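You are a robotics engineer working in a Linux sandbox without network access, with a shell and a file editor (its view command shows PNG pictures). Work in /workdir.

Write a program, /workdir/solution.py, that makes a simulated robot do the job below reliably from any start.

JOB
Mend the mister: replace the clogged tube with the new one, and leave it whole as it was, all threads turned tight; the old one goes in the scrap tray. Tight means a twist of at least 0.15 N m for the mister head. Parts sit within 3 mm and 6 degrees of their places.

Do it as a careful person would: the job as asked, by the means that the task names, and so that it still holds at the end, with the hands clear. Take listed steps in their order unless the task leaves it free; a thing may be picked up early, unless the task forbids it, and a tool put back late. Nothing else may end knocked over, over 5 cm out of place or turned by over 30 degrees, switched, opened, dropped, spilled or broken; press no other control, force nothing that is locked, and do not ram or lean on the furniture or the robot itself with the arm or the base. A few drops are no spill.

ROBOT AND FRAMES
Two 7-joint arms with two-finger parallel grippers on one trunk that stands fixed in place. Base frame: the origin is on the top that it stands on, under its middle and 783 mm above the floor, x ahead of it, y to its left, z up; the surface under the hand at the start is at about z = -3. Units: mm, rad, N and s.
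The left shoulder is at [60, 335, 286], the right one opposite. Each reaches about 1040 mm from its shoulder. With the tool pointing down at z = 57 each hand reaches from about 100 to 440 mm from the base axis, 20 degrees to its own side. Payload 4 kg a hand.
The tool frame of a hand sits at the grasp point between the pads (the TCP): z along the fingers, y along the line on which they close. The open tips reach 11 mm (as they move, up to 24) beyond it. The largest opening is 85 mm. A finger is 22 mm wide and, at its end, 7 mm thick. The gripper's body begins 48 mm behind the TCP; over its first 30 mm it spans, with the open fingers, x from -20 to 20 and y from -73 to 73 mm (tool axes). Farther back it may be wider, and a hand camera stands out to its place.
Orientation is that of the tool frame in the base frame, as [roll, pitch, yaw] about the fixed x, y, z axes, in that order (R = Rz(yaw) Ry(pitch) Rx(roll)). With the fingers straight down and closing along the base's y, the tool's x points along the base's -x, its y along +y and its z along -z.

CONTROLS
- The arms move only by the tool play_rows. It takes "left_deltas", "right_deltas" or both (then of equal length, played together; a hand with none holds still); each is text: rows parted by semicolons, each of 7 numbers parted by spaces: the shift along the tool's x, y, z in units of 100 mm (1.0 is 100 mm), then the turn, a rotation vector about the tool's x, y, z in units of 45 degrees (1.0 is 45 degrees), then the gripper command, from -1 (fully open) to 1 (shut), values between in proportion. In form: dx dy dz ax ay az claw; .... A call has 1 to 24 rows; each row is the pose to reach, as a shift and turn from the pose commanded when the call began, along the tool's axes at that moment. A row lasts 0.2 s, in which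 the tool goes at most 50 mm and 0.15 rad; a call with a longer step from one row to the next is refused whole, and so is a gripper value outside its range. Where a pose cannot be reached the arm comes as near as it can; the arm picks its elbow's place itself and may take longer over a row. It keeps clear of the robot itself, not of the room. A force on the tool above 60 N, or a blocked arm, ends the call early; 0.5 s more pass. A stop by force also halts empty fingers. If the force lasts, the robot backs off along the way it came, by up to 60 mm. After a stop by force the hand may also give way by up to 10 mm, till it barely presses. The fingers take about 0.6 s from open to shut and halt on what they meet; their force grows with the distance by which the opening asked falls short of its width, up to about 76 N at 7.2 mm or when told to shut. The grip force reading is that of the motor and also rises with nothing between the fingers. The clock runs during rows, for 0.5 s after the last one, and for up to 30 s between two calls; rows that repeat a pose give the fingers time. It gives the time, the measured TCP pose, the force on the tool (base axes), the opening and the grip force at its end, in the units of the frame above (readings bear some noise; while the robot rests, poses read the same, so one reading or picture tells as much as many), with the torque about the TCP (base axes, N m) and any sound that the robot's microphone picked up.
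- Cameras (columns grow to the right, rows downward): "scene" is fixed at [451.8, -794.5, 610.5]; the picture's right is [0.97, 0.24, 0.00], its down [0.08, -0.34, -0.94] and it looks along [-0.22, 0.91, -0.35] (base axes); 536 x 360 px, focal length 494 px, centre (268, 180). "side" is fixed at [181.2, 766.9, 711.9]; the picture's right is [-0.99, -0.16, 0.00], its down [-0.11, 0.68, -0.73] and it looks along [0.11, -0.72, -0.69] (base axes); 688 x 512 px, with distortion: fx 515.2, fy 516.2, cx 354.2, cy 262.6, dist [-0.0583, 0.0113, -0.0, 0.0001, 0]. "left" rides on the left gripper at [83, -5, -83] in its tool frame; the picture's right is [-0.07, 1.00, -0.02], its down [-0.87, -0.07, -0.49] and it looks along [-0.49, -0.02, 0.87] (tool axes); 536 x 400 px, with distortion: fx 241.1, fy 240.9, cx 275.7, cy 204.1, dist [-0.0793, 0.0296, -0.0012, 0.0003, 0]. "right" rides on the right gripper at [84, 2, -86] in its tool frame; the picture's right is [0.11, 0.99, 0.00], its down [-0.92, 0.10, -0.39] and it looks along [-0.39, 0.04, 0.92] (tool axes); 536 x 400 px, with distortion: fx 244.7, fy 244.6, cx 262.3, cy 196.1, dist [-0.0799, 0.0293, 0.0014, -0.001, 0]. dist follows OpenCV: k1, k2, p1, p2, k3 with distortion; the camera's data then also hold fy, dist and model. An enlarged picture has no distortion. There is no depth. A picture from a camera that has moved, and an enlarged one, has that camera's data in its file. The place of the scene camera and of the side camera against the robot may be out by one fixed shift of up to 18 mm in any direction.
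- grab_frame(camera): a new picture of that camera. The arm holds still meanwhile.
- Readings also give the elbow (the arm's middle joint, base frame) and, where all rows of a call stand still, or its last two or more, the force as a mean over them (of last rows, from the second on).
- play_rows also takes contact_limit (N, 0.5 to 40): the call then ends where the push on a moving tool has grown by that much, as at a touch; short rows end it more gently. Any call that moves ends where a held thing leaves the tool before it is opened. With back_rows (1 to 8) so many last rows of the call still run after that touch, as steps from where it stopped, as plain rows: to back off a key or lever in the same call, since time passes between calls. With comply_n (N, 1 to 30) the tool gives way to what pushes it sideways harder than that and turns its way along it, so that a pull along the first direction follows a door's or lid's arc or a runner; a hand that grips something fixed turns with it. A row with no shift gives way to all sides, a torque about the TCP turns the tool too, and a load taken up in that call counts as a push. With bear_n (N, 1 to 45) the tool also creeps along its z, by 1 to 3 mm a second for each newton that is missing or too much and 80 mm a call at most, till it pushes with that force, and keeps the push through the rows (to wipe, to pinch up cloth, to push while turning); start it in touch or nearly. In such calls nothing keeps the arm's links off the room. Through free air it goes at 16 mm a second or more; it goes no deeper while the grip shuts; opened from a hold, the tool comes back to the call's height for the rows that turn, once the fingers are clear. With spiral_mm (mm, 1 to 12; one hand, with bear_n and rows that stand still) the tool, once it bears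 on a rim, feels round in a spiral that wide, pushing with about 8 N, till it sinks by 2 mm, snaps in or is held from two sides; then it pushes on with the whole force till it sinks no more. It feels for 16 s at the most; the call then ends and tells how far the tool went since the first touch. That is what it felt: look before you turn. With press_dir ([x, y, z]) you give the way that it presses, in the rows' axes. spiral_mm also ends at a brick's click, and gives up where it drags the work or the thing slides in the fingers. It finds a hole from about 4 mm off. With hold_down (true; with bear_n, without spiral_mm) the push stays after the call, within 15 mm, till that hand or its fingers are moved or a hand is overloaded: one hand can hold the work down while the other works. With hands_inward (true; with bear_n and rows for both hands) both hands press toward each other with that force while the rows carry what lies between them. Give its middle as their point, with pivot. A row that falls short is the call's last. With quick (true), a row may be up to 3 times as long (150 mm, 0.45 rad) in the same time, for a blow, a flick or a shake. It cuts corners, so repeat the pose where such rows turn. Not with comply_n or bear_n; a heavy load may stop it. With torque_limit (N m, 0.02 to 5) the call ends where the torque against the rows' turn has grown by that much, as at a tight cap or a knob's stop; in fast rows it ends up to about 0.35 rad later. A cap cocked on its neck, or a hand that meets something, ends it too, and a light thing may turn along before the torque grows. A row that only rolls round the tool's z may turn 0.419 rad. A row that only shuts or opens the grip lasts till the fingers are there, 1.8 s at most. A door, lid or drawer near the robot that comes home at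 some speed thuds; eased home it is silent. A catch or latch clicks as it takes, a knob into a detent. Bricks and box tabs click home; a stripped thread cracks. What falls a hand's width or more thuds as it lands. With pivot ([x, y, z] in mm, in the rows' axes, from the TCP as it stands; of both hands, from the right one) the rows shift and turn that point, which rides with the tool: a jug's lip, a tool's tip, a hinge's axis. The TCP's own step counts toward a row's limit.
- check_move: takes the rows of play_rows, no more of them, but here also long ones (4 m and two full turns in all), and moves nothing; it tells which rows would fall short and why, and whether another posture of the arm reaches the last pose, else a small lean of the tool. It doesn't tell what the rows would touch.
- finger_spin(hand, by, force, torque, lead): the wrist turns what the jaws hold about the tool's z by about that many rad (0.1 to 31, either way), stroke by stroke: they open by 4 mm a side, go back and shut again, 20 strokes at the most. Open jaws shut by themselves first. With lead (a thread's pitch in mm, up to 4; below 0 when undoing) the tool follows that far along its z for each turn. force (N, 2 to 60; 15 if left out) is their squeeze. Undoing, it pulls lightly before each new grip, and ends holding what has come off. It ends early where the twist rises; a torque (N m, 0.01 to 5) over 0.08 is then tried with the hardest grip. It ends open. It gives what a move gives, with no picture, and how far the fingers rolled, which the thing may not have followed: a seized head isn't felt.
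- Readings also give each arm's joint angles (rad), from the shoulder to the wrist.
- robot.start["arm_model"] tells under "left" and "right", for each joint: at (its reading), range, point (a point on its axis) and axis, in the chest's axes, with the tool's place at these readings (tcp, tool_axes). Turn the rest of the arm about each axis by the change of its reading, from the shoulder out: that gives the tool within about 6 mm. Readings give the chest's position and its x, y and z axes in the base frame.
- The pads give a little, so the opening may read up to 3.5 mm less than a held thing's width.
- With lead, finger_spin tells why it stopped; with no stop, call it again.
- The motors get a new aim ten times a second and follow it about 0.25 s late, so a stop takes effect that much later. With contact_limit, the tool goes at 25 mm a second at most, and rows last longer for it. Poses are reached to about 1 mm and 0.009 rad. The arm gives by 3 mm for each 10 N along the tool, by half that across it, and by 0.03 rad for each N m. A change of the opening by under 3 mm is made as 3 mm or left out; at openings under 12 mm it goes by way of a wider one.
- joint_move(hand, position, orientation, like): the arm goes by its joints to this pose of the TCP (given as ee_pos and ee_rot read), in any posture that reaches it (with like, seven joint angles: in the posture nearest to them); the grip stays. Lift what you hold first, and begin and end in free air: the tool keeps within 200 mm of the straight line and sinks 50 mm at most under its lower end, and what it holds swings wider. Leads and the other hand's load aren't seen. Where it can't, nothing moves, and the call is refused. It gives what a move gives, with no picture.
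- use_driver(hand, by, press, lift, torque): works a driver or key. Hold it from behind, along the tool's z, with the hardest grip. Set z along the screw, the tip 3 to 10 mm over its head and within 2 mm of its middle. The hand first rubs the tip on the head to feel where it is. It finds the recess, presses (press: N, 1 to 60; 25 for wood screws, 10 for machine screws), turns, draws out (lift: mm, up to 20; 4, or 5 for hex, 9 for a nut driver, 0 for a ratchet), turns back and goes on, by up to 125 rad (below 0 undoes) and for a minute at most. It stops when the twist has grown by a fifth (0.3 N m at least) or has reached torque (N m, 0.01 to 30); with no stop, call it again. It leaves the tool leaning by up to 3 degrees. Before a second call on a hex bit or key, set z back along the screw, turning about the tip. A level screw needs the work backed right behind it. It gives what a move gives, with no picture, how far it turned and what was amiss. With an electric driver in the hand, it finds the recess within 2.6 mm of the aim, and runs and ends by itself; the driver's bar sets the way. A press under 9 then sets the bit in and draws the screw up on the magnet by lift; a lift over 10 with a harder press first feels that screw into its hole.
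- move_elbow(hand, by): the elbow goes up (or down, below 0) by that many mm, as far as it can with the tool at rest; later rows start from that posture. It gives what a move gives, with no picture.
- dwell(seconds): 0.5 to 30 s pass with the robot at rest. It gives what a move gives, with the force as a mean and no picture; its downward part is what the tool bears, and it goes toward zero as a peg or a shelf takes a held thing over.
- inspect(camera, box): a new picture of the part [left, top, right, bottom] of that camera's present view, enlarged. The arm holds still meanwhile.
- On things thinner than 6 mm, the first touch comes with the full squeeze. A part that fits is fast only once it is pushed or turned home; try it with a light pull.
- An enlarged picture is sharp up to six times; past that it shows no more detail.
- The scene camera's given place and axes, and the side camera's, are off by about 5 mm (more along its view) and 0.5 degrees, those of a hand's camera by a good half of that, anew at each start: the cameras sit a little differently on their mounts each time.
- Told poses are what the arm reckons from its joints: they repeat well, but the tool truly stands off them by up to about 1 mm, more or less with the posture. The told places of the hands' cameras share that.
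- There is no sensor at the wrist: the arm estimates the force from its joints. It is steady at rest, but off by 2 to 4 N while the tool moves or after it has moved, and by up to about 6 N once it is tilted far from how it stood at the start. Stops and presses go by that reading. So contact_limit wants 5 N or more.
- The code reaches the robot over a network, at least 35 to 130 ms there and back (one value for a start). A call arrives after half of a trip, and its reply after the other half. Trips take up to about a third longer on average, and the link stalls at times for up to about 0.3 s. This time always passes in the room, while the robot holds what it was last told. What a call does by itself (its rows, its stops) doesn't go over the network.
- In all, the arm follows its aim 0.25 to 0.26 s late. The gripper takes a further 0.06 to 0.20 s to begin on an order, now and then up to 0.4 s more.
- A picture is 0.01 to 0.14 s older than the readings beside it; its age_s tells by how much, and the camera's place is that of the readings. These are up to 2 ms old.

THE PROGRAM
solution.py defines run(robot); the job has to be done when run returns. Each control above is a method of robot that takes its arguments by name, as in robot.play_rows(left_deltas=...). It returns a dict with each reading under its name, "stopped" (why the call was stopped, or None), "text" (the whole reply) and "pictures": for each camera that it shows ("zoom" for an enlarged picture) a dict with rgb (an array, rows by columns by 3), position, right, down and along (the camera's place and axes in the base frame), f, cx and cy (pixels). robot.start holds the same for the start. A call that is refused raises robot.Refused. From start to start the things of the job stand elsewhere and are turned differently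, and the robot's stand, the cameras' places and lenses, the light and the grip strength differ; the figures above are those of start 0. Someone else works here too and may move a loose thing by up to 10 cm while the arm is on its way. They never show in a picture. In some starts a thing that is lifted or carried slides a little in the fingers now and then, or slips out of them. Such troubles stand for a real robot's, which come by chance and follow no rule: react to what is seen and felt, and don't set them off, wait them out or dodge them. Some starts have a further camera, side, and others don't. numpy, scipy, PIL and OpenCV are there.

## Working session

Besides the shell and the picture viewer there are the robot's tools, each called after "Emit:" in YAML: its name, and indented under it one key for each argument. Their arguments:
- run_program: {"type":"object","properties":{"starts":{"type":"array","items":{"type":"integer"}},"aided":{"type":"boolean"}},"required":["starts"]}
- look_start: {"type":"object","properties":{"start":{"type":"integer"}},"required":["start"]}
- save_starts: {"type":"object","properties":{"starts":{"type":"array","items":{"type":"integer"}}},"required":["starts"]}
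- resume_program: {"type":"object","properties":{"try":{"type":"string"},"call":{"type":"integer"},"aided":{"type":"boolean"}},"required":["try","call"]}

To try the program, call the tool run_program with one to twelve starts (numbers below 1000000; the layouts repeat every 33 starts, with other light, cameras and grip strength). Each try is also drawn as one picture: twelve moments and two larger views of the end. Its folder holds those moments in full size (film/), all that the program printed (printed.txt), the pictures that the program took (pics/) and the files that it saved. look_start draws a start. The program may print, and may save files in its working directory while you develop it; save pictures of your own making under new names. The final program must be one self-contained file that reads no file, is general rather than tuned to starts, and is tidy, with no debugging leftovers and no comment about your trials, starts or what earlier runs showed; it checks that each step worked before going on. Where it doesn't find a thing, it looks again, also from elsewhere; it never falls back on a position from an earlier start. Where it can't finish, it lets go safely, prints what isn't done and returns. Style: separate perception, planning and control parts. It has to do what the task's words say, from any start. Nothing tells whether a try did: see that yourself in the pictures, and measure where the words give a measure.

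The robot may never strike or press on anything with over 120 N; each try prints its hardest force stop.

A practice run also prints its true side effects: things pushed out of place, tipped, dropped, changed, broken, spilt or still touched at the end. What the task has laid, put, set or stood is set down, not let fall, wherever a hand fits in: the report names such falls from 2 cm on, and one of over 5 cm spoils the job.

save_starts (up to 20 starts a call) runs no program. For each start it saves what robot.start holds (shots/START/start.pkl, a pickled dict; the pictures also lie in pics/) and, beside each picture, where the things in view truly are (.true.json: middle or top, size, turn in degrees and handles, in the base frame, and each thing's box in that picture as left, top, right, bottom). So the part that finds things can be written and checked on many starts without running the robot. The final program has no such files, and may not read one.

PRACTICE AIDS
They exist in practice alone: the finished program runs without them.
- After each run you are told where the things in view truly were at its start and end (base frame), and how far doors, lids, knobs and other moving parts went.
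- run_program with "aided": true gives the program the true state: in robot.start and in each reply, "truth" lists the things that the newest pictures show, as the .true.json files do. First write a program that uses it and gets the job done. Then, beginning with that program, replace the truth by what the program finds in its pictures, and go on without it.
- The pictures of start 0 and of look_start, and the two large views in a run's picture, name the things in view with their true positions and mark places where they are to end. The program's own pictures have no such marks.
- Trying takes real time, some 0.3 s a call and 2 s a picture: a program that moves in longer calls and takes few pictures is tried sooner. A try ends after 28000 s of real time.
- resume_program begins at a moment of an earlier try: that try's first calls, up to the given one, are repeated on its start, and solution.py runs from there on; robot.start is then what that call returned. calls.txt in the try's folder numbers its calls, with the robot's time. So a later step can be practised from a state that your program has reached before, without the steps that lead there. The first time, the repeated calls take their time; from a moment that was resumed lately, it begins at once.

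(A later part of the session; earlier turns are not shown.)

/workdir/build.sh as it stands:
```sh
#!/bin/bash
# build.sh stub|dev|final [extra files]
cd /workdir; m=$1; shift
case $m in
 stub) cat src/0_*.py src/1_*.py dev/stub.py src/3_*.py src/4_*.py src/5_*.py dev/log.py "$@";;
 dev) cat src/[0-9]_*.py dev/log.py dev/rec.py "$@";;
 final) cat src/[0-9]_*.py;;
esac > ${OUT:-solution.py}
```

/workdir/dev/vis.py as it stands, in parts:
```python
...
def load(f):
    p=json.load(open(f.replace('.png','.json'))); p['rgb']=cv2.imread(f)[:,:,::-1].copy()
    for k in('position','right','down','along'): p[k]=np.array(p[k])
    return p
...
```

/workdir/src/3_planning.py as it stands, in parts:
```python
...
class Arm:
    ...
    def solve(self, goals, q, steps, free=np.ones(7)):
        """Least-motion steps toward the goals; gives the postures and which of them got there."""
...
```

```bash
cd /workdir && cat src/4_control.py
```

```text
# =================================================================== control

FULL_OPENING = 85.0


class Link:
    """The robot, with its newest readings."""

    def __init__(self, robot):
        self.robot, self.readings = robot, robot.start

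    def call(self, control, **arguments):
        try:
            reply = getattr(self.robot, control)(**arguments)
        except self.robot.Refused as refusal:
            raise Refusal(f"{control} was refused: {refusal}") from refusal
        if "left_ee_pos" in reply:
            self.readings = reply
        return reply


class Hand:
    """Moves one hand and keeps track of what it holds."""

    def __init__(self, link, side):
        self.link, self.side = link, side
        self.arm = Arm(link.robot.start, side)
        self.aim = self.station = self.pose
        self.opening = self.width
        self.held = self.grasp = None

    def reading(self, name):
        return np.array(self.link.readings[f"{self.side}_{name}"], float)

    @property
    def pose(self):
        return pose(self.reading("ee_pos"), Rotation.from_euler("xyz", self.reading("ee_rot")).as_rotvec())

    @property
    def height(self):
        return self.reading("ee_pos")[2]

    @property
    def q(self):
        return self.reading("joint angles")

    @property
    def width(self):
        return float(self.reading("grip_width"))

    @property
    def twist(self):
        """The moment on the tool about the upright: above 0 where it is turning something in from above."""
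        return self.reading("moment")[2]

    @property
    def balls(self):
        balls = np.vstack([gripper_balls(self.width), finger_balls(self.width)])
        return np.column_stack([place(self.pose, balls[:, :3]), balls[:, 3]])

    def take(self, thing):
        """Note that the hand holds the thing, as that stands now."""
        self.held, self.grasp = thing, np.linalg.inv(self.pose) @ thing.pose

    def carry_along(self):
        """Move the held thing's pose along with the hand, or report that it is gone."""
        thing = self.held
        if thing:
            thing.pose = self.pose @ self.grasp
            if self.width < 3:
                self.held = self.grasp = thing.pose = None
                raise Trouble(f"the {thing.name} slipped out of the fingers")

    def follow(self, poses, **limits):
        """Play the poses as rows.  Tells whether one of the limits ended them early."""
        for first in range(0, len(poses), 24):
            part = poses[first:first + 24]
            claw = np.clip(1 - 2 * self.opening / FULL_OPENING, -1, 1)
            rows = [(*shift / 100, *turn / (np.pi / 4), claw) for shift, turn in (offset(self.aim, p) for p in part)]
            text = "; ".join(" ".join(f"{value:.5f}" for value in row) for row in rows)
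            reply = self.link.call("play_rows", **{f"{self.side}_deltas": text}, **limits)
            stopped = reply["stopped"] or ("out of reach" if "out of reach" in reply["text"] else None)
            self.aim = self.pose if stopped else part[-1]
            self.carry_along()
            if stopped and (not limits or "blocked" in stopped):
                raise Trouble(f"the {self.side} arm was stopped ({stopped})")
            if stopped:
                return True
        return False

    def move(self, goal, step=25.0):
        """Go straight to a pose through free air."""
        self.follow(straight(self.aim, goal, step))

    def feel(self, goal, step=5.0, force=8.0):
        """Go straight toward a pose and stop at a touch.  Tells whether it stopped."""
        return self.follow(straight(self.aim, goal, step, 0.04), contact_limit=force)

    def settle(self, goal):
        """Go to a pose in free air, and take out what the measured pose then lacks."""
        self.move(goal)
        distance, angle = apart(self.pose, goal)
        if distance > 0.8 or angle > 0.012:
            self.aim = self.pose
            self.move(goal)

    def keep_station(self):
        """Go back to the station if the hand has given way.  Where it gets to counts from then on, so no push builds up."""
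        distance, angle = apart(self.pose, self.station)
        if distance > 1.2 or angle > 0.015:
            self.aim = self.pose
            self.move(self.station, step=3)
            self.station = self.pose
        self.carry_along()

    def roll(self, angle, step, pitch=0.0, **limits):
        """Roll about the tool's z, advancing like a screw of this pitch."""
        count = int(abs(angle) / step) + 1
        angles = np.linspace(0, angle, count + 1)[1:]
        return self.follow([self.aim @ pose(Z * pitch * a / TURN, Z * a) for a in angles], **limits)

    def feel_round(self, force):
        """Bear down on a rim and feel round in a spiral until the held thing sinks in."""
        self.follow([self.aim] * 3, bear_n=force, spiral_mm=5, press_dir=(-self.aim[2, :3]).tolist())
        self.aim = self.pose

    def set_opening(self, opening):
        if abs(opening - self.opening) > 1:
            self.opening = opening
            self.follow([self.aim] * 3)

    def release(self, opening):
        self.held = self.grasp = None
        self.set_opening(opening)

    def swing(self, goal):
        """Go by the joints to a posture, in stretches that stay near a straight line and that the robot accepts."""
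        line = joint_line(self.q, goal, 0.05)
        tools = self.arm.forward(line)[0]
        track = tools[:, :3, 3]
        bulge = np.linalg.norm(track - np.linspace(track[0], track[-1], len(track)), axis=1).max()
        if bulge < 120 and track[:, 2].min() > track[[0, -1], 2].min() - 30:
            try:
                return self.move_joints(tools[-1], goal)
            except Refusal:
                if len(line) < 8:
                    raise
        self.swing(line[len(line) // 2])
        return self.swing(goal)

    def move_joints(self, tool, posture):
        reply = self.link.call("joint_move", hand=self.side, position=tool[:3, 3].tolist(), like=posture.tolist(),
                               orientation=Rotation.from_matrix(tool[:3, :3]).as_euler("xyz").tolist())
        self.aim = self.pose if reply["stopped"] else tool
        self.carry_along()
        if reply["stopped"]:
            raise Trouble(f"the {self.side} arm was stopped ({reply['stopped']})")

    def travel(self, way, rows):
        """Go along a way of postures: by these rows, or by the joints where there are none."""
        if rows is None:
            for posture in way[1:]:
                self.swing(posture)
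        else:
            self.follow(rows)
```

```bash
cd /workdir && cat src/5_job.py
```

```text
# =================================================================== the job

ATTEMPTS = 6
FREE_TURNS, THREAD_TURNS, MOST_TURNS = 1.55, 2.25, 3.9
FIT_FORCE = 40.0
STOP_TWIST, FINAL_TWIST, UNDOING_TWIST = 0.35, 0.6, 1.5


class Job:
    """The steps of the repair.  Each begins from what is seen and held, so it can be tried again."""

    def __init__(self, robot):
        self.link = Link(robot)
        self.left, self.right = Hand(self.link, "left"), Hand(self.link, "right")
        self.scene = Scene()
        self.room = Room(self.scene, self.left.pose)
        self.eyes = Eyes(self.link, self.scene, self.left, self.right)
        self.stray, self.jammed = None, False

    # ---- going, looking and gripping

    def plan(self, hand, **options):
        return Planner(self.room, hand, self.right if hand is self.left else self.left, **options)

    def go(self, hand, choices, what, wrist=None, **options):
        """Take the hand to the beginning of the best of these (route, cost) choices, and give that route."""
        planner, chooser = self.plan(hand), self.plan(hand, **options)
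        for route, posture in chooser.best(choices, wrist):
            way = planner.way(posture)
            if way is not None:
                hand.travel(way, planner.as_rows(way, route))
                hand.settle(route[0])
                if not chooser.serves(hand.q, posture, route):
                    raise OutOfReach(f"the {hand.side} elbow is badly placed to {what}")
                return route
        raise OutOfReach(f"there is no room to {what}")

    def seek(self, thing):
        """Find a thing, from where the hands are or else from other places."""
        if self.right.held:
            self.right.keep_station()
        places = lookouts((self.left if thing.pose is None else thing).pose[:3, 3], self.scene.table, self.left.held)
        while not self.eyes.locate(thing):
            if not places:
                raise OutOfReach(f"the {thing.name} is not to be seen")
            try:
                self.go(self.left, places.pop(0), "look")
            except Trouble:
                continue
        self.room.admit(thing)

    def reach(self, hand, thing, choices, what, **options):
        """Go before a thing, following it if it has been moved; gives the route as the thing stands now."""
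        for _ in range(ATTEMPTS):
            route, before = self.go(hand, choices(), what, **options), thing.pose
            self.seek(thing)
            route = thing.pose @ np.linalg.inv(before) @ route
            distance, angle = apart(hand.pose, route[0])
            if distance < 12 and angle < 0.2:
                hand.settle(route[0])
                return route
        raise Trouble(f"the {thing.name} does not stay in its place")

    def grip(self, hand, thing, choices, opening, width, **options):
        """Close the fingers on a thing of this width; gives the route: hover, grip and what follows."""
        hand.set_opening(opening)
        route = self.reach(hand, thing, choices, f"grip the {thing.name}", **options)
        hand.feel(route[1])
        if apart(hand.pose, route[1])[0] < 4:
            hand.set_opening(0)
            if abs(hand.width - width) < 2.5 + width / 6:
                hand.take(thing)
                return route
            hand.set_opening(opening)
        hand.move(route[0])
        raise Trouble(f"the fingers missed the {thing.name}")

    def pick(self, part, grips, onward, **options):
        """Take a part in the grip that best suits its onward routes, and lift it."""
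        left, rated = self.left, []
        opening, width = grip_sizes(part)
        for grip, cost in grips:
            if any(picks(part, [(grip, cost)])):
                grasp = np.linalg.inv(grip)
                planner = self.plan(left, load=(part, grasp), **{"opening": width, **options})
                rated.append((grip, cost + planner.rate(for_tool(onward, grasp))[0].min()))
        route = self.grip(left, part, partial(picks, part, rated), opening, width, ignore=[part, *self.scene.stands_under(part)])
        if left.feel(shifted(route[1], 16 * Z), step=2, force=FIT_FORCE) or left.feel(route[2], force=12):
            left.feel(route[1])
            self.let_go(opening)
            raise Trouble(f"the {part.name} is caught")

    def take_up(self, part):
        """Pick a part in any grip in which it can be put aside."""
        self.pick(part, rescue_grips(part), partial(open_places, self.scene, part), graze=GRAZE)

    def bring(self, choices, what, target=None, **options):
        """Carry the held thing to the beginning of the best of these routes of its own; gives the tool's route."""
        left = self.left
        for _ in range(ATTEMPTS):
            grasp = left.grasp
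            if target:
                route = self.reach(left, target, partial(for_tool, choices, grasp), what, **options)
            else:
                route = self.go(left, for_tool(choices, grasp), what, **options)
            self.eyes.check_grasp(left)
            route = route @ grasp @ np.linalg.inv(left.grasp)
            if apart(grasp, left.grasp)[1] < 0.15:
                left.settle(route[0])
                return route
        raise Trouble(f"the {left.held.name} does not stay still in the fingers")

    def lower(self, goal, beyond):
        """Lower the held thing to a tool pose and on until it touches.  Gives how far above the pose that was."""
        left = self.left
        if not left.feel(shifted(goal, 6 * Z)):
            left.feel(shifted(goal, -beyond * Z), step=1.2, force=6)
        return left.height - goal[2, 3]

    def put_down(self, route, beyond, opening):
        """Lower the held thing along its route and let it go, unless it meets something on the way."""
        if self.lower(route[1], beyond) > 14:
            self.left.move(route[0])
            raise Trouble(f"something is in the way of the {self.left.held.name}")
        self.let_go(opening)

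    def put_aside(self):
        """Put the held thing down in the open."""
        left, scene = self.left, self.scene
        route = self.bring(partial(open_places, scene, left.held), f"put the {left.held.name} down")
        scene.spot_flaws += np.linalg.norm(scene.spots[:, :2] - left.held.position[:2], axis=1) < 50
        self.put_down(route, 10, grip_sizes(left.held)[0])

    def put_in(self, route, slack, complaint):
        """Lower the held thing into or over the neck, feeling for the way if it stops more than `slack` too high."""
        left = self.left
        self.lower(route[1], 4)
        for _ in range(2):  # it may catch on one rim and then on the next
            if slack < left.height - route[1][2, 3] < 25:
                left.feel_round(10)
        if left.height - route[1][2, 3] > slack:
            left.move(route[0])
            raise Trouble(complaint)

    def let_go(self, opening):
        """Open the left hand and draw it clear."""
        left = self.left
        left.release(opening)
        left.move(shifted(backed(left.aim, 25), (HOVER - 25) * Z))

    # ---- the steps

    def attempt(self, step, part):
        """Try a step once.  If its part is out of reach, the next try begins with both hands standing back."""
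        scene = self.scene
        if self.stray:
            self.fetch_stray()
        if not self.right.held and part in (scene.head, *self.eyes.riders(scene.bottle)):
            self.stand_back()
            self.hold_bottle()
        try:
            step()
        except OutOfReach:
            self.stray = part
            raise

    def stand_back(self):
        self.release_bottle()
        self.go(self.right, right_lookout(self.scene.table), "look at the table", wrist=0.0)
        self.go(self.left, lookouts(LOOKOUT, self.scene.table, None)[0], "look at the table")

    def fetch_stray(self):
        """Put the part down in the open.  If it has fallen, fetch it with the right hand out of the way."""
        part, scene = self.stray, self.scene
        if not self.left.held:
            self.stand_back()
            self.seek(part)
            if not scene.stands_under(part):
                self.take_up(part)
        if self.left.held:
            self.put_aside()
        self.stray = None

    def find_things(self):
        scene = self.scene
        self.stand_back()
        if not scene.known():
            mister = Thing("mister", bottle_shape(capped=True))
            self.seek(mister)
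            scene.bottle.pose, scene.scale = mister.pose, float(mister.scale)
        self.seek(scene.head)
        self.eyes.measure_mister()
        scene.old_tube.pose = scene.bottle.at_height(TUBE_SEAT)
        for thing in (scene.holder, scene.new_tube, scene.tray):
            self.seek(thing)
        self.eyes.map_table()
        self.room.enclose()

    def hold_bottle(self):
        scene, bottle = self.scene, self.scene.bottle
        self.grip(self.right, bottle, partial(bottle_grips, bottle), FULL_OPENING, 2 * BOTTLE_RADIUS * scene.scale,
                  ignore=[bottle, *self.eyes.riders(bottle)])
        self.right.station, bottle.height_doubt = self.right.pose, 0.3

    def grip_head(self, sense):
        """Grip the head from above; gives the angle by which it can be turned in this sense (1 tightens, -1 undoes)."""
        left, scene = self.left, self.scene
        if left.held:
            self.let_go(max(HEAD_OPENING, left.width + 12))
        return stroke_angle(self.grip(left, scene.head, partial(head_strokes, scene.head, sense), *grip_sizes(scene.head),
                                      ignore=[scene.head, scene.bottle, *scene.tubes], graze=GRAZE))

    def lift_head_off(self):
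        """Pull lightly on the held head.  Tells whether it came off."""
        left, seat = self.left, self.left.aim
        caught = left.feel(backed(seat, 9), step=1.5, force=6) or left.feel(backed(seat, 50))
        if caught:
            left.feel(seat, step=1.5)
        return not caught

    def unscrew_head(self):
        """Undo the head stroke by stroke until a light pull lifts it off."""
        scene = self.scene
        angle, turns, stiff = self.grip_head(-1), 0.0, False
        while turns < MOST_TURNS:
            risen = scene.height_on(scene.head, scene.bottle) > THREAD_START - 2
            if (risen or stiff or turns > THREAD_TURNS) and self.lift_head_off():
                return
            if turns:
                angle = self.grip_head(-1)
            stiff = self.left.roll(-angle, ROW_JOINT_STEP, PITCH * scene.scale, torque_limit=UNDOING_TWIST)
            turns += angle / TURN
        raise Trouble("the mister head does not come off")

    def park_head(self):
        left, scene = self.left, self.scene
        if not left.held:
            self.seek(scene.head)
        if scene.head_on_thread():
            self.unscrew_head()
        elif not left.held and scene.stands_under(scene.head):
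            self.take_up(scene.head)
        if left.held:
            self.put_aside()
        self.seek(scene.old_tube)
        self.eyes.align_bottle(scene.old_tube)

    def scrap_old_tube(self):
        left, scene = self.left, self.scene
        tube, lays = scene.old_tube, partial(tray_lays, scene.tray, scene.old_tube)
        if left.held is not tube:
            self.seek(tube)
            if scene.in_tray(tube):
                return
            try:
                self.pick(tube, stub_grips(tube, LAYING_LEANS), lays, opening=LAY_OPENING)
            except OutOfReach:
                if scene.stands_under(tube):  # it can go by way of the table, where more grips are open
                    self.take_up(tube)
                raise
        route = self.bring(lays, "lay the tube in the tray", scene.tray, opening=LAY_OPENING)
        self.put_down(route, 1, LAY_OPENING)
        tube.pose = tube.lying()
        self.seek(tube)
        if not scene.in_tray(tube):
            raise Trouble("the clogged tube does not lie in the tray")

    def fit_new_tube(self):
        left, scene = self.left, self.scene
        tube, ways_in = scene.new_tube, partial(tube_insertions, scene.bottle)
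        if left.held is not tube:
            self.seek(tube)
            self.pick(tube, stub_grips(tube, FITTING_LEANS), ways_in, ignore=[scene.bottle])
        route = self.bring(ways_in, "put the tube in", scene.bottle, ignore=[scene.bottle])
        self.put_in(route, 9, "the new tube does not go into the bottle")
        left.feel(shifted(left.aim, (route[1][2, 3] - 9 - left.height) * Z), step=1.2, force=FIT_FORCE)
        left.move(shifted(left.aim, (left.height - left.aim[2, 3]) * Z))
        self.let_go(STUB_OPENING)
        self.seek(tube)
        if not scene.seated(tube, TUBE_SEAT):
            raise Trouble("the new tube does not sit in the neck")

    def tighten(self, stroke, quick):
        """Turn the held head in.  Tells whether it came tight: then the twist has been built up to its final value."""
        left = self.left
        slack = np.clip(left.twist, 0, 0.2)
        for angle in [stroke] if quick else [stroke / 3] * 3:
            stopped = left.roll(angle, angle / 23, PITCH * self.scene.scale, torque_limit=STOP_TWIST)
            if stopped or left.twist - slack > STOP_TWIST:
                for _ in range(15):
                    if left.twist - slack < FINAL_TWIST:
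                        left.roll(0.014, 0.01)
                if left.twist - slack > STOP_TWIST:
                    print(f"The mister head came tight at {left.twist - slack:.2f} N m.")
                    return True
        return False

    def put_head_on(self):
        """Set the head on the neck.  Gives the angle by which it can be turned in without a new grip."""
        left, scene = self.left, self.scene
        head, bottle = scene.head, scene.bottle
        ways_on, ignore = partial(head_insertions, bottle), [bottle, scene.new_tube]
        if not left.held:
            self.pick(head, head_grips(head), ways_on, ignore=ignore)
        route = self.bring(ways_on, "put the head on", bottle, ignore=ignore)
        self.put_in(route, 3.6 * scene.scale, "the mister head does not go onto the neck")
        return stroke_angle(route) if on_tool_axis(left.grasp) else 0.0

    def screw_head_on(self):
        left, scene = self.left, self.scene
        if self.jammed:
            self.unscrew_head()
            self.jammed = False
        if not left.held:
            self.seek(scene.head)
        fresh = not scene.head_on_thread()
        angle, turns = fresh and self.put_head_on() or self.grip_head(1), 0.0
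        while not self.tighten(angle, quick=fresh and turns + angle / TURN < FREE_TURNS):
            turns += angle / TURN
            if turns > MOST_TURNS:
                raise Trouble("the mister head does not come tight")
            angle = self.grip_head(1)
        self.let_go(HEAD_OPENING)
        self.seek(scene.head)
        self.jammed = not scene.seated(scene.head, HEAD_SEAT)
        if self.jammed:
            raise Trouble("the mister head came tight before it was home")

    def release_bottle(self):
        """Stand the bottle firmly on the table, ease the right hand open and draw it back."""
        right = self.right
        if right.held:
            right.keep_station()
            right.feel(shifted(right.aim, -5 * Z), step=0.8, force=6)
            right.release(right.width + 6)
            right.set_opening(FULL_OPENING)
            right.move(shifted(right.aim, 8 * Z - HOVER * level(azimuth_of(right.aim[:3, 2]))), step=12)

    def leave_mister(self):
        self.release_bottle()
        self.seek(self.scene.bottle)

    def give_up(self):
        """Put down what the left hand holds, and take both hands clear."""
        left = self.left
        try:
            if left.held:
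                left.feel(shifted(left.aim, (self.scene.table - left.height) * Z))
                self.let_go(left.width + 20)
            self.stand_back()
        except Trouble as trouble:
            print(f"The hands are not clear: {trouble}.")


def run(robot):
    job = Job(robot)
    head, old_tube, new_tube = job.scene.parts
    steps = [("find the things", job.find_things, None),
             ("hold the bottle", job.hold_bottle, None),
             ("take the head off", job.park_head, head),
             ("put the clogged tube in the scrap tray", job.scrap_old_tube, old_tube),
             ("put the new tube in", job.fit_new_tube, new_tube),
             ("screw the head on tight", job.screw_head_on, head),
             ("leave the mister standing", job.leave_mister, None)]
    for number, (name, step, part) in enumerate(steps):
        for _ in range(ATTEMPTS):
            try:
                job.attempt(step, part)
                break
            except Trouble as trouble:
                print(f"Trying to {name}: {trouble}.")
        else:
            job.give_up()
            print("Not done: " + "; ".join(name for name, *_ in steps[number:]) + ".")
            return
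    print("Done: the new tube is in, the head is tight and the clogged tube lies in the scrap tray.")
```

```bash
cd /workdir && ls runs | tail -5; ls runs/034* | head -20; ls shots/5031 shots/5031/pics; cat dev/starts.py; cat fk.sh
```

```text
034_start5033
034_start5034
034_start5035
034_start5036
034_start5037
runs/034_start5027:
calls.txt
film
film.png
log.txt
look001.pkl
look002.pkl
look003.pkl
look004.pkl
look005.pkl
look006.pkl
look007.pkl
look008.pkl
look009.pkl
look010.pkl
look011.pkl
look012.pkl
look013.pkl
look014.pkl
look015.pkl
shots/5031:
pics
start.pkl

shots/5031/pics:
000_left.json
000_left.png
000_left.true.json
000_right.json
000_right.png
000_right.true.json
000_scene.json
000_scene.png
000_scene.true.json
000_side.json
000_side.png
000_side.true.json
import pickle,glob,sys,numpy as np
np.set_printoptions(precision=1,suppress=True,linewidth=200)
ns=sorted((int(f.split('/')[-2]) for f in glob.glob('/workdir/shots/*/start.pkl')),key=lambda n:(n%33,n))
for n in ns:
    if n<int(sys.argv[1]): continue
    d=pickle.load(open(f'/workdir/shots/{n}/start.pkl','rb'))
    f=lambda h:' '.join(map(str,np.round(d[h+'_ee_pos']).astype(int)))+(' rot '+str(np.round(d[h+'_ee_rot'],1)) if abs(abs(d[h+'_ee_rot'][2])-3.14)>.1 or abs(d[h+'_ee_rot'][1])>.1 else '')
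    print(n%33,n,'L',f('left'),'R',f('right'),'side' if 'side' in d['pictures'] else '')
#!/bin/bash
N=${N:-14} python /workdir/dev/fake.py "$@" | sed 's/there is //g; s/0, 0, 0, 0, 0,//; s/{.*}//; s/Trying: //g' | cut -c1-250
```

View /workdir/shots/5031/pics/000_scene.png

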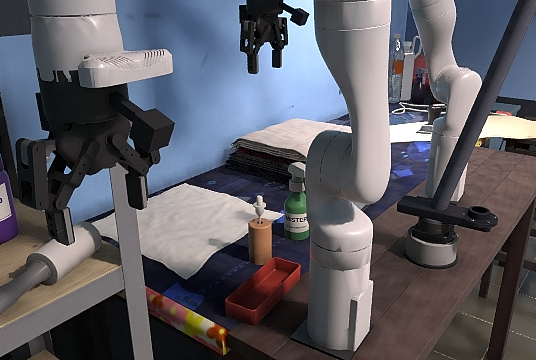

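View /workdir/shots/5031/pics/000_side.png

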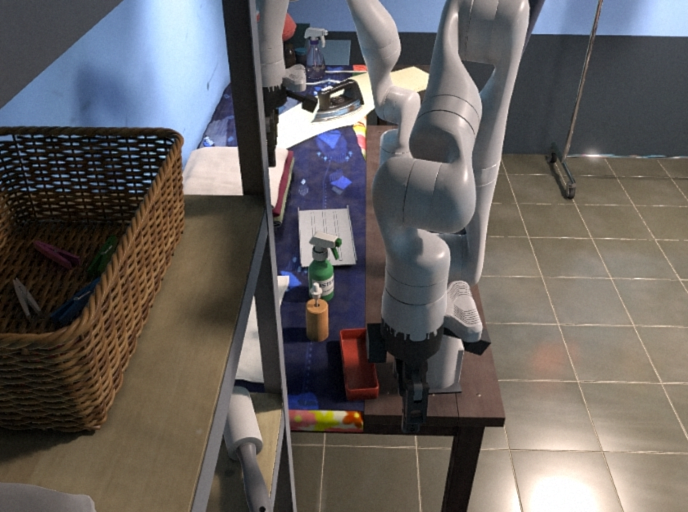

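View /workdir/shots/5031/pics/000_left.png

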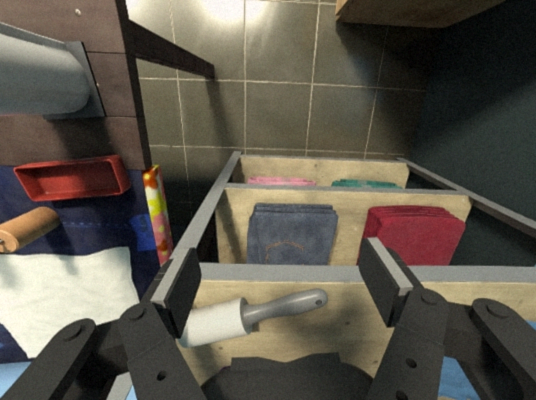

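```bash
cd /workdir && python dev/starts.py 0 | cut -c1-110; cat runs/034_start5031/calls.txt | cut -c1-220 | head -12
```

```text
0 0 L 377 391 377 R 370 70 370 side
0 33 L 304 450 419 R 374 44 338 side
1 1 L 334 429 406 R 371 59 363 side
1 34 L 371 397 332 R 371 63 276 side
2 2 L 415 496 389 R 376 16 339 side
2 35 L 316 442 424 R 371 58 352 side
3 3 L 258 381 403 R 375 28 285 side
3 36 L 271 372 388 R 375 24 284 side
4 4 L 355 516 392 R 375 18 359 side
4 37 L 396 510 375 R 370 72 399 side
5 5 L 366 509 398 R 376 21 279 side
5 38 L 425 451 389 R 376 7 310 side
6 6 L 374 483 376 R 376 18 304 side
6 39 L 424 491 332 R 374 38 375 side
7 7 L 299 349 341 R 376 15 384 side
7 40 L 330 432 376 R 374 37 348 side
7 73 L 311 339 431 R 374 43 354 side
7 106 L 344 305 373 R 458 -32 380 side
7 139 L 333 318 384 R 375 33 383 side
7 172 L 293 354 431 R 376 0 358 side
8 8 L 255 383 337 R 372 58 356 side
9 9 L 275 368 347 R 373 47 283 side
10 10 L 350 416 411 R 371 62 281 side
10 43 L 349 417 406 R 372 57 281 side
10 76 L 338 426 375 R 375 29 349 side
10 109 L 264 377 399 R 373 45 281 side
10 142 L 343 421 378 R 369 71 364 side
10 175 L 327 434 411 R 372 53 308 side
11 11 L 337 313 395 R 376 0 352 side
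12 12 L 324 436 426 R 375 24 366 side
13 13 L 315 335 403 R 372 57 358 side
14 14 L 329 183 379 R 373 -50 332 side
15 15 L 279 366 336 R 458 40 360 side
15 48 L 304 344 327 R 372 56 286 side
15 81 L 273 369 336 R 376 1 326 side
15 114 L 282 364 378 R 376 28 313 side
15 147 L 295 353 414 R 377 -2 308 side
15 180 L 292 354 416 R 374 37 286 side
15 213 L 317 334 416 R 376 -9 389 side
15 246 L 395 373 349 R 376 -1 286 side
15 279 L 277 367 384 R 376 -6 387 side
15 312 L 329 321 401 R 376 -4 286 side
15 345 L 298 350 416 R 460 -17 360 side
15 5031 L 180 652 310 R 373 52 364 side
16 16 L 388 381 427 R 376 -12 387 side
17 17 L 324 327 409 R 376 7 357 side
18 18 L 297 455 412 R 376 9 353 side
19 19 L 310 447 421 R 376 5 291 side
20 20 L 349 299 351 R 372 -58 360 side
21 21 L 361 406 428 R 377 4 332 side
22 22 L 395 487 402 R 374 39 307 side
23 23 L 386 382 319 R 375 -34 329 side
24 24 L 255 382 364 R 371 59 376 side
25 25 L 285 361 304 R 376 -22 383 side
26 26 L 286 360 429 R 459 20 366 side
27 27 L 354 294 363 R 458 -41 360 side
28 28 L 446 469 324 R 376 19 325 side
29 29 L 221 304 321 R 376 -8 328 side
30 30 L 326 434 425 R 377 8 319 side
31 31 L 318 441 419 R 369 72 326 side
32 32 L 268 374 381 R 374 36 328 side
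1 5.2 s joint_move
2 10.2 s joint_move
3 11.0 s play_rows
4 14.2 s joint_move
5 15.1 s play_rows
6 15.9 s play_rows
7 17.4 s joint_move
8 18.3 s play_rows
9 19.1 s play_rows
10 20.6 s joint_move
11 21.5 s play_rows
12 22.3 s play_rows
```

Emit:
save_starts:
  starts: [6615,6648,6681,6714,6747,6780,6813,6846,6879,6912,6945,6978,7011,7044,7077,7110,7143,7176,7209,7242]

```text
shots/6615: start.pkl, pics/000_scene.true.json, pics/000_right.true.json, pics/000_left.true.json, pics/000_side.true.json
shots/6648: start.pkl, pics/000_scene.true.json, pics/000_right.true.json, pics/000_left.true.json, pics/000_side.true.json
shots/6681: start.pkl, pics/000_scene.true.json, pics/000_right.true.json, pics/000_left.true.json, pics/000_side.true.json
shots/6714: start.pkl, pics/000_scene.true.json, pics/000_right.true.json, pics/000_left.true.json, pics/000_side.true.json
shots/6747: start.pkl, pics/000_scene.true.json, pics/000_right.true.json, pics/000_left.true.json, pics/000_side.true.json
shots/6780: start.pkl, pics/000_scene.true.json, pics/000_right.true.json, pics/000_left.true.json, pics/000_side.true.json
shots/6813: start.pkl, pics/000_scene.true.json, pics/000_right.true.json, pics/000_left.true.json, pics/000_side.true.json
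shots/6846: start.pkl, pics/000_scene.true.json, pics/000_right.true.json, pics/000_left.true.json, pics/000_side.true.json
shots/6879: start.pkl, pics/000_scene.true.json, pics/000_right.true.json, pics/000_left.true.json, pics/000_side.true.json
shots/6912: start.pkl, pics/000_scene.true.json, pics/000_right.true.json, pics/000_left.true.json, pics/000_side.true.json
shots/6945: start.pkl, pics/000_scene.true.json, pics/000_right.true.json, pics/000_left.true.json, pics/000_side.true.json
shots/6978: start.pkl, pics/000_scene.true.json, pics/000_right.true.json, pics/000_left.true.json, pics/000_side.true.json
shots/7011: start.pkl, pics/000_scene.true.json, pics/000_right.true.json, pics/000_left.true.json, pics/000_side.true.json
shots/7044: start.pkl, pics/000_scene.true.json, pics/000_right.true.json, pics/000_left.true.json, pics/000_side.true.json
shots/7077: start.pkl, pics/000_scene.true.json, pics/000_right.true.json, pics/000_left.true.json, pics/000_side.true.json
shots/7110: start.pkl, pics/000_scene.true.json, pics/000_right.true.json, pics/000_left.true.json, pics/000_side.true.json
shots/7143: start.pkl, pics/000_scene.true.json, pics/000_right.true.json, pics/000_left.true.json, pics/000_side.true.json
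shots/7176: start.pkl, pics/000_scene.true.json, pics/000_right.true.json, pics/000_left.true.json, pics/000_side.true.json
shots/7209: start.pkl, pics/000_scene.true.json, pics/000_right.true.json, pics/000_left.true.json, pics/000_side.true.json
shots/7242: start.pkl, pics/000_scene.true.json, pics/000_right.true.json, pics/000_left.true.json, pics/000_side.true.json
```

```bash
cd /workdir && cat > /tmp/post.py <<'E'
import pickle,numpy as np,cv2
d=pickle.load(open('shots/5031/start.pkl','rb'))
def ray(c,u,v):
    p=d['pictures'][c]
    K=np.array([[p['f'],0,p['cx']],[0,p.get('fy',p['f']),p['cy']],[0,0,1.]])
    x,y=cv2.undistortPoints(np.array([[[u,v]]],float),K,np.array(p.get('dist',[0]*5),float))[0,0]
    return np.array(p['position']),x*np.array(p['right'])+y*np.array(p['down'])+np.array(p['along'])
def meet(a,b):
    (p,r),(q,s)=a,b
    t=np.linalg.solve(np.array([r[:2],-s[:2]]).T,(q-p)[:2])
    return (p+t[0]*r).round(),(q+t[1]*s).round()
for c in d['pictures']: print(c,np.round(d['pictures'][c]['position']))
print(meet(ray('scene',137,300),ray('side',262,200)))
print(meet(ray('scene',137,300),ray('left',200,230)))
print(meet(ray('side',262,200),ray('left',200,230)))
E
python /tmp/post.py; python dev/starts.py 6000 | cut -c1-110
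```

```text
scene [-208.  945.  521.]
right [296.  52. 445.]
left [102. 651. 394.]
side [ 292. 1208.  948.]
(array([356., 479.,  30.]), array([356., 479., 494.]))
(array([309., 518.,  70.]), array([309., 518.,  38.]))
(array([355., 489., 500.]), array([355., 489., -40.]))
15 6615 L 299 350 416 R 373 52 373 side
15 6648 L 397 372 375 R 376 -1 286 side
15 6681 L 394 375 405 R 376 -19 381 side
15 6714 L 327 323 390 R 460 -12 365 side
15 6747 L 234 294 336 R 376 4 324 side
15 6780 L 307 343 348 R 375 34 358 side
15 6813 L 290 357 374 R 376 -6 287 side
15 6846 L 295 353 416 R 376 -11 373 side
15 6879 L 293 355 416 R 376 -18 313 side
15 6912 L 293 354 416 R 373 44 351 side
15 6945 L 296 353 417 R 375 35 345 side
15 6978 L 283 362 389 R 374 35 286 side
15 7011 L 389 379 359 R 376 18 287 side
15 7044 L 298 351 417 R 375 30 356 side
15 7077 L 268 374 374 R 374 35 355 side
15 7110 L 294 352 416 R 376 19 361 side
15 7143 L 325 325 345 R 373 50 286 side
15 7176 L 389 380 338 R 376 8 287 side
15 7209 L 263 269 328 R 372 54 331 side
15 7242 L 270 373 338 R 376 15 362 side
```

Emit:
save_starts:
  starts: [6614,6647,6680,6713,6746,6620,6653,6686,6719,6627,6660,6693,6726,6629,6662,6695,6728,6611,6644,6677]

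```text
shots/6614: start.pkl, pics/000_scene.true.json, pics/000_right.true.json, pics/000_left.true.json, pics/000_side.true.json
shots/6647: start.pkl, pics/000_scene.true.json, pics/000_right.true.json, pics/000_left.true.json, pics/000_side.true.json
shots/6680: start.pkl, pics/000_scene.true.json, pics/000_right.true.json, pics/000_left.true.json, pics/000_side.true.json
shots/6713: start.pkl, pics/000_scene.true.json, pics/000_right.true.json, pics/000_left.true.json, pics/000_side.true.json
shots/6746: start.pkl, pics/000_scene.true.json, pics/000_right.true.json, pics/000_left.true.json, pics/000_side.true.json
shots/6620: start.pkl, pics/000_scene.true.json, pics/000_right.true.json, pics/000_left.true.json, pics/000_side.true.json
shots/6653: start.pkl, pics/000_scene.true.json, pics/000_right.true.json, pics/000_left.true.json, pics/000_side.true.json
shots/6686: start.pkl, pics/000_scene.true.json, pics/000_right.true.json, pics/000_left.true.json, pics/000_side.true.json
shots/6719: start.pkl, pics/000_scene.true.json, pics/000_right.true.json, pics/000_left.true.json, pics/000_side.true.json
shots/6627: start.pkl, pics/000_scene.true.json, pics/000_right.true.json, pics/000_left.true.json, pics/000_side.true.json
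shots/6660: start.pkl, pics/000_scene.true.json, pics/000_right.true.json, pics/000_left.true.json, pics/000_side.true.json
shots/6693: start.pkl, pics/000_scene.true.json, pics/000_right.true.json, pics/000_left.true.json, pics/000_side.true.json
shots/6726: start.pkl, pics/000_scene.true.json, pics/000_right.true.json, pics/000_left.true.json, pics/000_side.true.json
shots/6629: start.pkl, pics/000_scene.true.json, pics/000_right.true.json, pics/000_left.true.json, pics/000_side.true.json
shots/6662: start.pkl, pics/000_scene.true.json, pics/000_right.true.json, pics/000_left.true.json, pics/000_side.true.json
shots/6695: start.pkl, pics/000_scene.true.json, pics/000_right.true.json, pics/000_left.true.json, pics/000_side.true.json
shots/6728: start.pkl, pics/000_scene.true.json, pics/000_right.true.json, pics/000_left.true.json, pics/000_side.true.json
shots/6611: start.pkl, pics/000_scene.true.json, pics/000_right.true.json, pics/000_left.true.json, pics/000_side.true.json
shots/6644: start.pkl, pics/000_scene.true.json, pics/000_right.true.json, pics/000_left.true.json, pics/000_side.true.json
shots/6677: start.pkl, pics/000_scene.true.json, pics/000_right.true.json, pics/000_left.true.json, pics/000_side.true.json
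```

```bash
cd /workdir && python dev/starts.py 6000 | grep -v '^15 ' | cut -c1-110; sed -n 1,200p dev/fake.py
```

```text
11 6611 L 347 302 391 R 376 0 390 side
11 6644 L 442 432 350 R 375 36 320 side
11 6677 L 378 391 410 R 376 8 376 side
14 6614 L 389 245 339 R 453 -81 382 side
14 6647 L 392 241 325 R 454 -69 380 side
14 6680 L 328 185 398 R 368 -79 403 side
14 6713 L 479 256 316 R 373 -50 359 side
14 6746 L 319 198 394 R 364 -97 388 side
20 6620 L 349 300 419 R 374 -42 344 side
20 6653 L 334 316 397 R 374 -38 345 side
20 6686 L 352 295 408 R 375 -35 395 side
20 6719 L 375 266 348 R 366 -88 407 side
27 6627 L 407 359 319 R 372 -57 361 side
27 6660 L 460 348 373 R 376 8 279 side
27 6693 L 337 313 405 R 374 -38 301 side
27 6726 L 354 294 374 R 372 -58 323 side
29 6629 L 292 355 312 R 373 51 349 side
29 6662 L 273 370 329 R 372 57 374 side
29 6695 L 260 272 371 R 375 37 329 side
29 6728 L 266 375 396 R 372 52 328 side
"""Kinematic stand-in for the robot: tests planning and the job's logic on saved layouts."""
import os
os.environ['OMP_NUM_THREADS']=os.environ['OPENBLAS_NUM_THREADS']='1'
import sys,pickle,time,subprocess,importlib.util,traceback,numpy as np
sys.path.insert(0,'/workdir/dev')
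from vis import truth
from scipy.spatial.transform import Rotation
def module():
    f=f'/tmp/sol_{os.getpid()}.py'
    subprocess.run(['/workdir/build.sh','stub'],env=dict(os.environ,OUT=f))
    spec=importlib.util.spec_from_file_location('S',f); S=importlib.util.module_from_spec(spec); spec.loader.exec_module(S); S.Eyes.RECORD=False
    return S
S=module(); pose=S.pose; Z=S.Z
SH=[S.tube_shape('brown','brown'),S.head_shape()]
import warnings; warnings.simplefilter('ignore')
class Fake:
    class Refused(Exception): pass
    def __init__(s,n,move=None):
        d=pickle.load(open(f'/workdir/shots/{n}/start.pkl','rb')); t=truth(n); d['pictures']={}
        s.start=d; s.t=0; s.arm={h:S.Arm(d,h) for h in('left','right')}
        s.q={h:np.array(d[h+'_joint angles']) for h in s.arm}; s.w={h:85. for h in s.arm}
        s.aim={h:s.tool(h) for h in s.arm}; d.update(s.reply())
        s.s=k=t['mister bottle']['size'][2]/128; z=t['mister bottle']['foot_top_z'][0]; s.z=z
        xy={'b':np.array(t['mister bottle']['centre'][:2]),'h':np.array(t['tube holder']['centre'][:2]),'t':np.array(t['scrap']['top'][:2])}
        yaw=np.radians(t['scrap']['yaw']); s.size=[t['scrap']['size'][0]+7,t['scrap']['size'][1]+7,30]
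        s.lose=None; s.note=''
        s.turns=2.2; s.slip=np.zeros(2); s.noise=0; s.nr=np.random.default_rng(n); hy=0
        if isinstance(move,str) and move[0]=='v':
            r=np.random.default_rng(int(move[1:])*100+n); k2=r.choice([.905,.92,1.085,r.uniform(.92,1.08)]); s.size=[(s.size[0]-7)*k2/k+7,s.size[1],30]; s.s=k=k2
            xy={a:b+r.uniform(-8,8,2) for a,b in xy.items()}; yaw+=r.uniform(-.1,.1); s.turns=r.uniform(2,2.6); s.slip=r.uniform(0,1,2)*(5,2); s.noise=.7; hy=r.uniform(0,360); move=None; s.note=f's={k:.2f}'
        if isinstance(move,str): s.lose={'h':'mister head','o':'clogged tube','n':'new tube'}[move[0]]; s.rng=np.random.default_rng(int(move[1:])*100+n); move=None
        if move is not None:
            r=np.random.default_rng(move*100+n)
            for _ in range(200):
                new=dict(xy); w=r.choice(list('bht')); new[w]=xy[w]+r.uniform(40,100)*S.level(r.uniform(0,7))[:2]
                out=lambda p:np.linalg.norm(np.maximum(0,np.abs((p-new['t'])@pose(turn=Z*yaw)[:2,:2])-np.array(s.size[:2])/2))
                if np.linalg.norm(new['b']-new['h'])>75 and out(new['b'])>45 and out(new['h'])>35 and out(np.array([60,330]))>70 and new['t'][1]<xy['t'][1]+20 and new['b'][1]>xy['b'][1]-40 and np.linalg.norm(new[w]-[60,330])>120: xy=new;break
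        s.xy=xy
        B=pose((*xy['b'],z)); H=pose((*xy['h'],z)); s.thread=0.
        s.P={'mister bottle':B,'tube holder':H,'scrap tray':pose((*xy['t'],z),Z*yaw),'mister head':B@pose(Z*115*k,Z*np.radians(t['mister head']['yaw']+180+hy+(move or 0)*77)),
             'clogged tube':B@pose(Z*10*k),'new tube':H@pose(Z*5.7*k)}
        s.held=None; s.swings=0
    def fall(s):
        if not(s.held and s.held==s.lose): return
        r=s.rng; home=s.xy['h' if s.held=='new tube' else 'b']; now=s.P[s.held][:2,3]
        if np.linalg.norm(now-home)<60: return
        sc=S.Scene(); sc.scale=s.s; sc.tray.scale=np.array(s.size)/S.TRAY_SIZE; T=dict(zip(s.P,(sc.bottle,sc.holder,sc.tray,sc.head,sc.old_tube,sc.new_tube))); th=T[s.held]
        rb=np.vstack([S.gripper_balls(s.w['right']),S.finger_balls(s.w['right'])]); rb[:,:3]=S.place(s.tool('right'),rb[:,:3])
        tb=sc.tray.balls(s.P['scrap tray'])
        O=np.vstack([t.balls(s.P[n]) for n,t in T.items() if t is not th]+[rb,s.arm['left'].column,tb-(0,0,20,0)])
        turns=th.shape.rests; turn=turns[r.choice([0,1,2,3] if len(turns)>2 else [0,0,0,1])]
        while 1:
            rest=pose(turn=Z*r.uniform(0,7))@turn@pose(-Z*20)
            P=S.shifted(rest,(*(home+(now-home)*r.uniform(0,1.)+r.normal(0,30,2)),s.z+th.depth(rest))); b=th.balls(P)
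            if (S.cdist(b[:,:3],O[:,:3])-O[:,3]-b[:,3:]).min()>0: break
        s.note=f'tilt {np.degrees(S.tilt_of(P)):.0f} at {b[:,:2].mean(0).round()}'; s.fell=P; s.P[s.held]=P; s.held=s.lose=None; s.w['left']=0.
    def tool(s,h): return s.arm[h].forward(s.q[h][None])[0][0]
    def reply(s,stopped=None,text=''):
        if hasattr(s,'held'): s.fall()
        s.lean=max(getattr(s,'lean',0),abs(s.q['left'][1]*np.sin(s.q['left'][2]))*(getattr(s,'held',0)=='mister head'))
        r={'t':round(s.t,1),'stopped':stopped,'text':text}
        for h in s.arm:
            T=s.tool(h); m=max(0,-(getattr(s,'thread',0) or 0))*14*(s.held=='mister head' if hasattr(s,'held') else 0)
            r.update({h+'_ee_pos':T[:3,3].round(1).tolist(),h+'_ee_rot':Rotation.from_matrix(T[:3,:3]).as_euler('xyz'),h+'_joint angles':s.q[h],h+'_grip_width':round(s.w[h],1),h+'_contact_force':0,h+'_moment':[0,0,round(m if h=='left' else -m,2)]})
        return r
    def grab_frame(s,camera):
        return dict(pictures={},truth=[dict(name=n,pose=S.shifted(P,s.nr.normal(0,1,3)*s.noise*np.array([1,1,.5])),centre=P[:3,3],yaw=0,tilt=0,size=s.size if 'tray' in n else [0,0,128*s.s],foot_top_z=[s.z]) for n,P in s.P.items() if n!='clogged tube' or s.thread is None])
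    def joint_move(s,hand,position,orientation,like):
        like=np.array(like); line=S.joint_line(s.q[hand],like,.01); up=np.abs(line[:,1])<.045
        if up[-1]:
            q=like.copy(); q3=line[len(up)-up[::-1].argmin() if not up.all() else 0,2]; q[0]+=q3-q[2]; q[2]=q3
            like=s.arm[hand].solve(s.arm[hand].forward(like[None])[0],q[None],20,np.array([1,1,0,1,1,1,1.]))[0][0]
        s.t+=np.abs(s.q[hand]-like).max()/0.3; s.q[hand]=np.array(like); s.aim[hand]=s.tool(hand); s.swings+=1
        if hand=='left' and s.held: s.P[s.held]=s.tool(hand)@s.grasp
        return s.reply()
    def play_rows(s,left_deltas=None,right_deltas=None,contact_limit=None,torque_limit=None,**k):
        h='left' if left_deltas else 'right'; rows=np.array([[float(v) for v in r.split()] for r in (left_deltas or right_deltas).split(';')])
        A=prev=s.aim[h]; s.t+=.6; goals=[A@pose(r[:3]*100,r[3:6]*np.pi/4) for r in rows]
        for g in goals:
            d,a=S.offset(prev,g); prev=g
            if np.linalg.norm(d)>50 or np.linalg.norm(a)>(0.419 if np.linalg.norm(a[:2])<1e-3 else 0.15): raise s.Refused('long step')
        for r,g in zip(rows,goals):
            s.t+=.2; q,ok=s.arm[h].solve(g[None],s.q[h][None],8)
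            if not ok[0] or s.arm[h].margin(q).min()<0: s.aim[h]=s.tool(h); return s.reply(text='out of reach')
            if h=='left' and s.held:
                new=g@s.grasp; d,a=S.offset(s.P[s.held],new); B=s.P['mister bottle']; rel=np.linalg.inv(B)@new; over=np.hypot(*rel[:2,3])<5
                if s.held=='mister head' and s.thread is not None:
                    if d[2]>0.9: return s.reply('touch')
                    s.thread+=a[2]
                    if s.thread>s.turns*S.TURN+0.01: s.thread=None
                    elif s.thread<-0.03 and torque_limit: s.q[h]=q[0]; s.aim[h]=g; s.P[s.held]=new; return s.reply('torque')
                elif contact_limit and new[2,3]<s.P[s.held][2,3] and (rel[2,3]<(121.6*s.s if s.held=='mister head' else 10*s.s)-.1 if over else S.Thing('',SH[s.held=='mister head'],s.s).depth(rel)>.1):
                    if s.held=='mister head' and over: s.thread=s.turns*S.TURN
                    return s.reply('touch')
                if s.held=='mister head' and s.thread is not None: new[:2,3]=B[:2,3]
                s.P[s.held]=new
            s.q[h]=q[0]; s.aim[h]=g; w=(1-r[6])/2*85
            if h=='right':
                if w<10 and s.w[h]>80:
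                    for n in('mister bottle','mister head','clogged tube'): s.P[n]=S.shifted(s.P[n],-S.level(S.azimuth_of(g[:3,2]))*s.slip[0]-Z*s.slip[1])
                    s.slip=np.zeros(2)
                s.w[h]=max(w,58*s.s); continue
            if s.held and w>s.w[h]:
                if s.held=='clogged tube' and S.tilt_of(s.P[s.held])>1: s.drop=S.place(s.P[s.held],np.array([[0,0,120*s.s]]))[0,2]-s.z-4-13*s.s; P=s.P[s.held]; hd=S.level(S.azimuth_of(P[:3,2])); s.P[s.held]=S.frame(P[:3,3],np.cross(hd,Z),S.unit(hd+.07*Z))
                s.held=None
            if not s.held:
                s.w[h]=w
                for n,z,wd in(('mister head',50,24),('clogged tube',135,12),('new tube',135,12),('mister head',11,36),('clogged tube',7,12),('new tube',7,12)):
                    if w<wd and np.linalg.norm(S.place(s.P[n],np.array([[0,0,z*s.s]]))[0]-(g@pose(Z*16))[:3,3])<17:
                        s.held=n; s.grasp=np.linalg.inv(g)@s.P[n]; s.w[h]=wd*s.s
                        if 1: s.leans=getattr(s,'leans',[])+[int(round(np.degrees(np.arctan2(-s.grasp[0,2],-s.grasp[2,2]))))]
                        break
        return s.reply()
def one(a):
    import io,contextlib
    n,move=a
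    os.makedirs(f'/tmp/fake/{n}_{move}',exist_ok=True); os.chdir(f'/tmp/fake/{n}_{move}'); open('log.txt','w')
    f=Fake(n,move); t=time.process_time(); out=io.StringIO()
    with contextlib.redirect_stdout(out):
        try: S.run(f)
        except Exception: print(' '.join(traceback.format_exc().split())[-260:])
    pickle.dump(dict(P=f.P,s=f.s,size=f.size,fell=getattr(f,'fell',None),z=f.z),open('end.pkl','wb'))
    lines=list(dict.fromkeys('Trying:'+l.split(':')[-1] for l in out.getvalue().split('\n') if l and 'slipped' not in l and not l.startswith(('Done','Not done','The mister head came tight at'))))
    return f"{n} {move} {'ok' if 'Done' in out.getvalue() else 'FAIL '+str({k:v.round().tolist() for k,v in f.xy.items()})} t={f.t:.0f} cpu={time.process_time()-t:.0f} swings={f.swings} lean={f.lean:.2f} leans={getattr(f,'leans',0)} drop={getattr(f,'drop',-1):.0f} {f.note} "+' '.join(lines)
if __name__=='__main__':
    from multiprocessing import Pool
    ns=eval(sys.argv[1]); moves=eval(sys.argv[2]) if len(sys.argv)>2 else [None]
    import re,collections
    with Pool(2) as p: R=p.map(one,[(n,m) if isinstance(n,int) else n for m in moves for n in ns],1)
    open('/tmp/fake/all.txt','w').write('\n'.join(R))
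    bad=[r for r in R if 'FAIL' in r or 'Trying' in r]; print(len(R),'runs',len(bad),'with trouble',sum('FAIL' in r for r in R),'failed')
    for r in [r for r in bad if "FAIL" in r or os.environ.get("ALL")][:int(os.environ.get('N',10))]: print(r[:420])
    for k in('t','cpu','swings','drop','lean'): print(k,np.percentile([float(re.search(rf' {k}=(\S+)',r).group(1)) for r in R if 'FAIL' not in r] or [0],[0,50,90,100]),end='; ')
    if len(sys.argv)<3 and not bad: print(collections.Counter(re.search(r'leans=(.*?) drop',r).group(1) for r in R))
```

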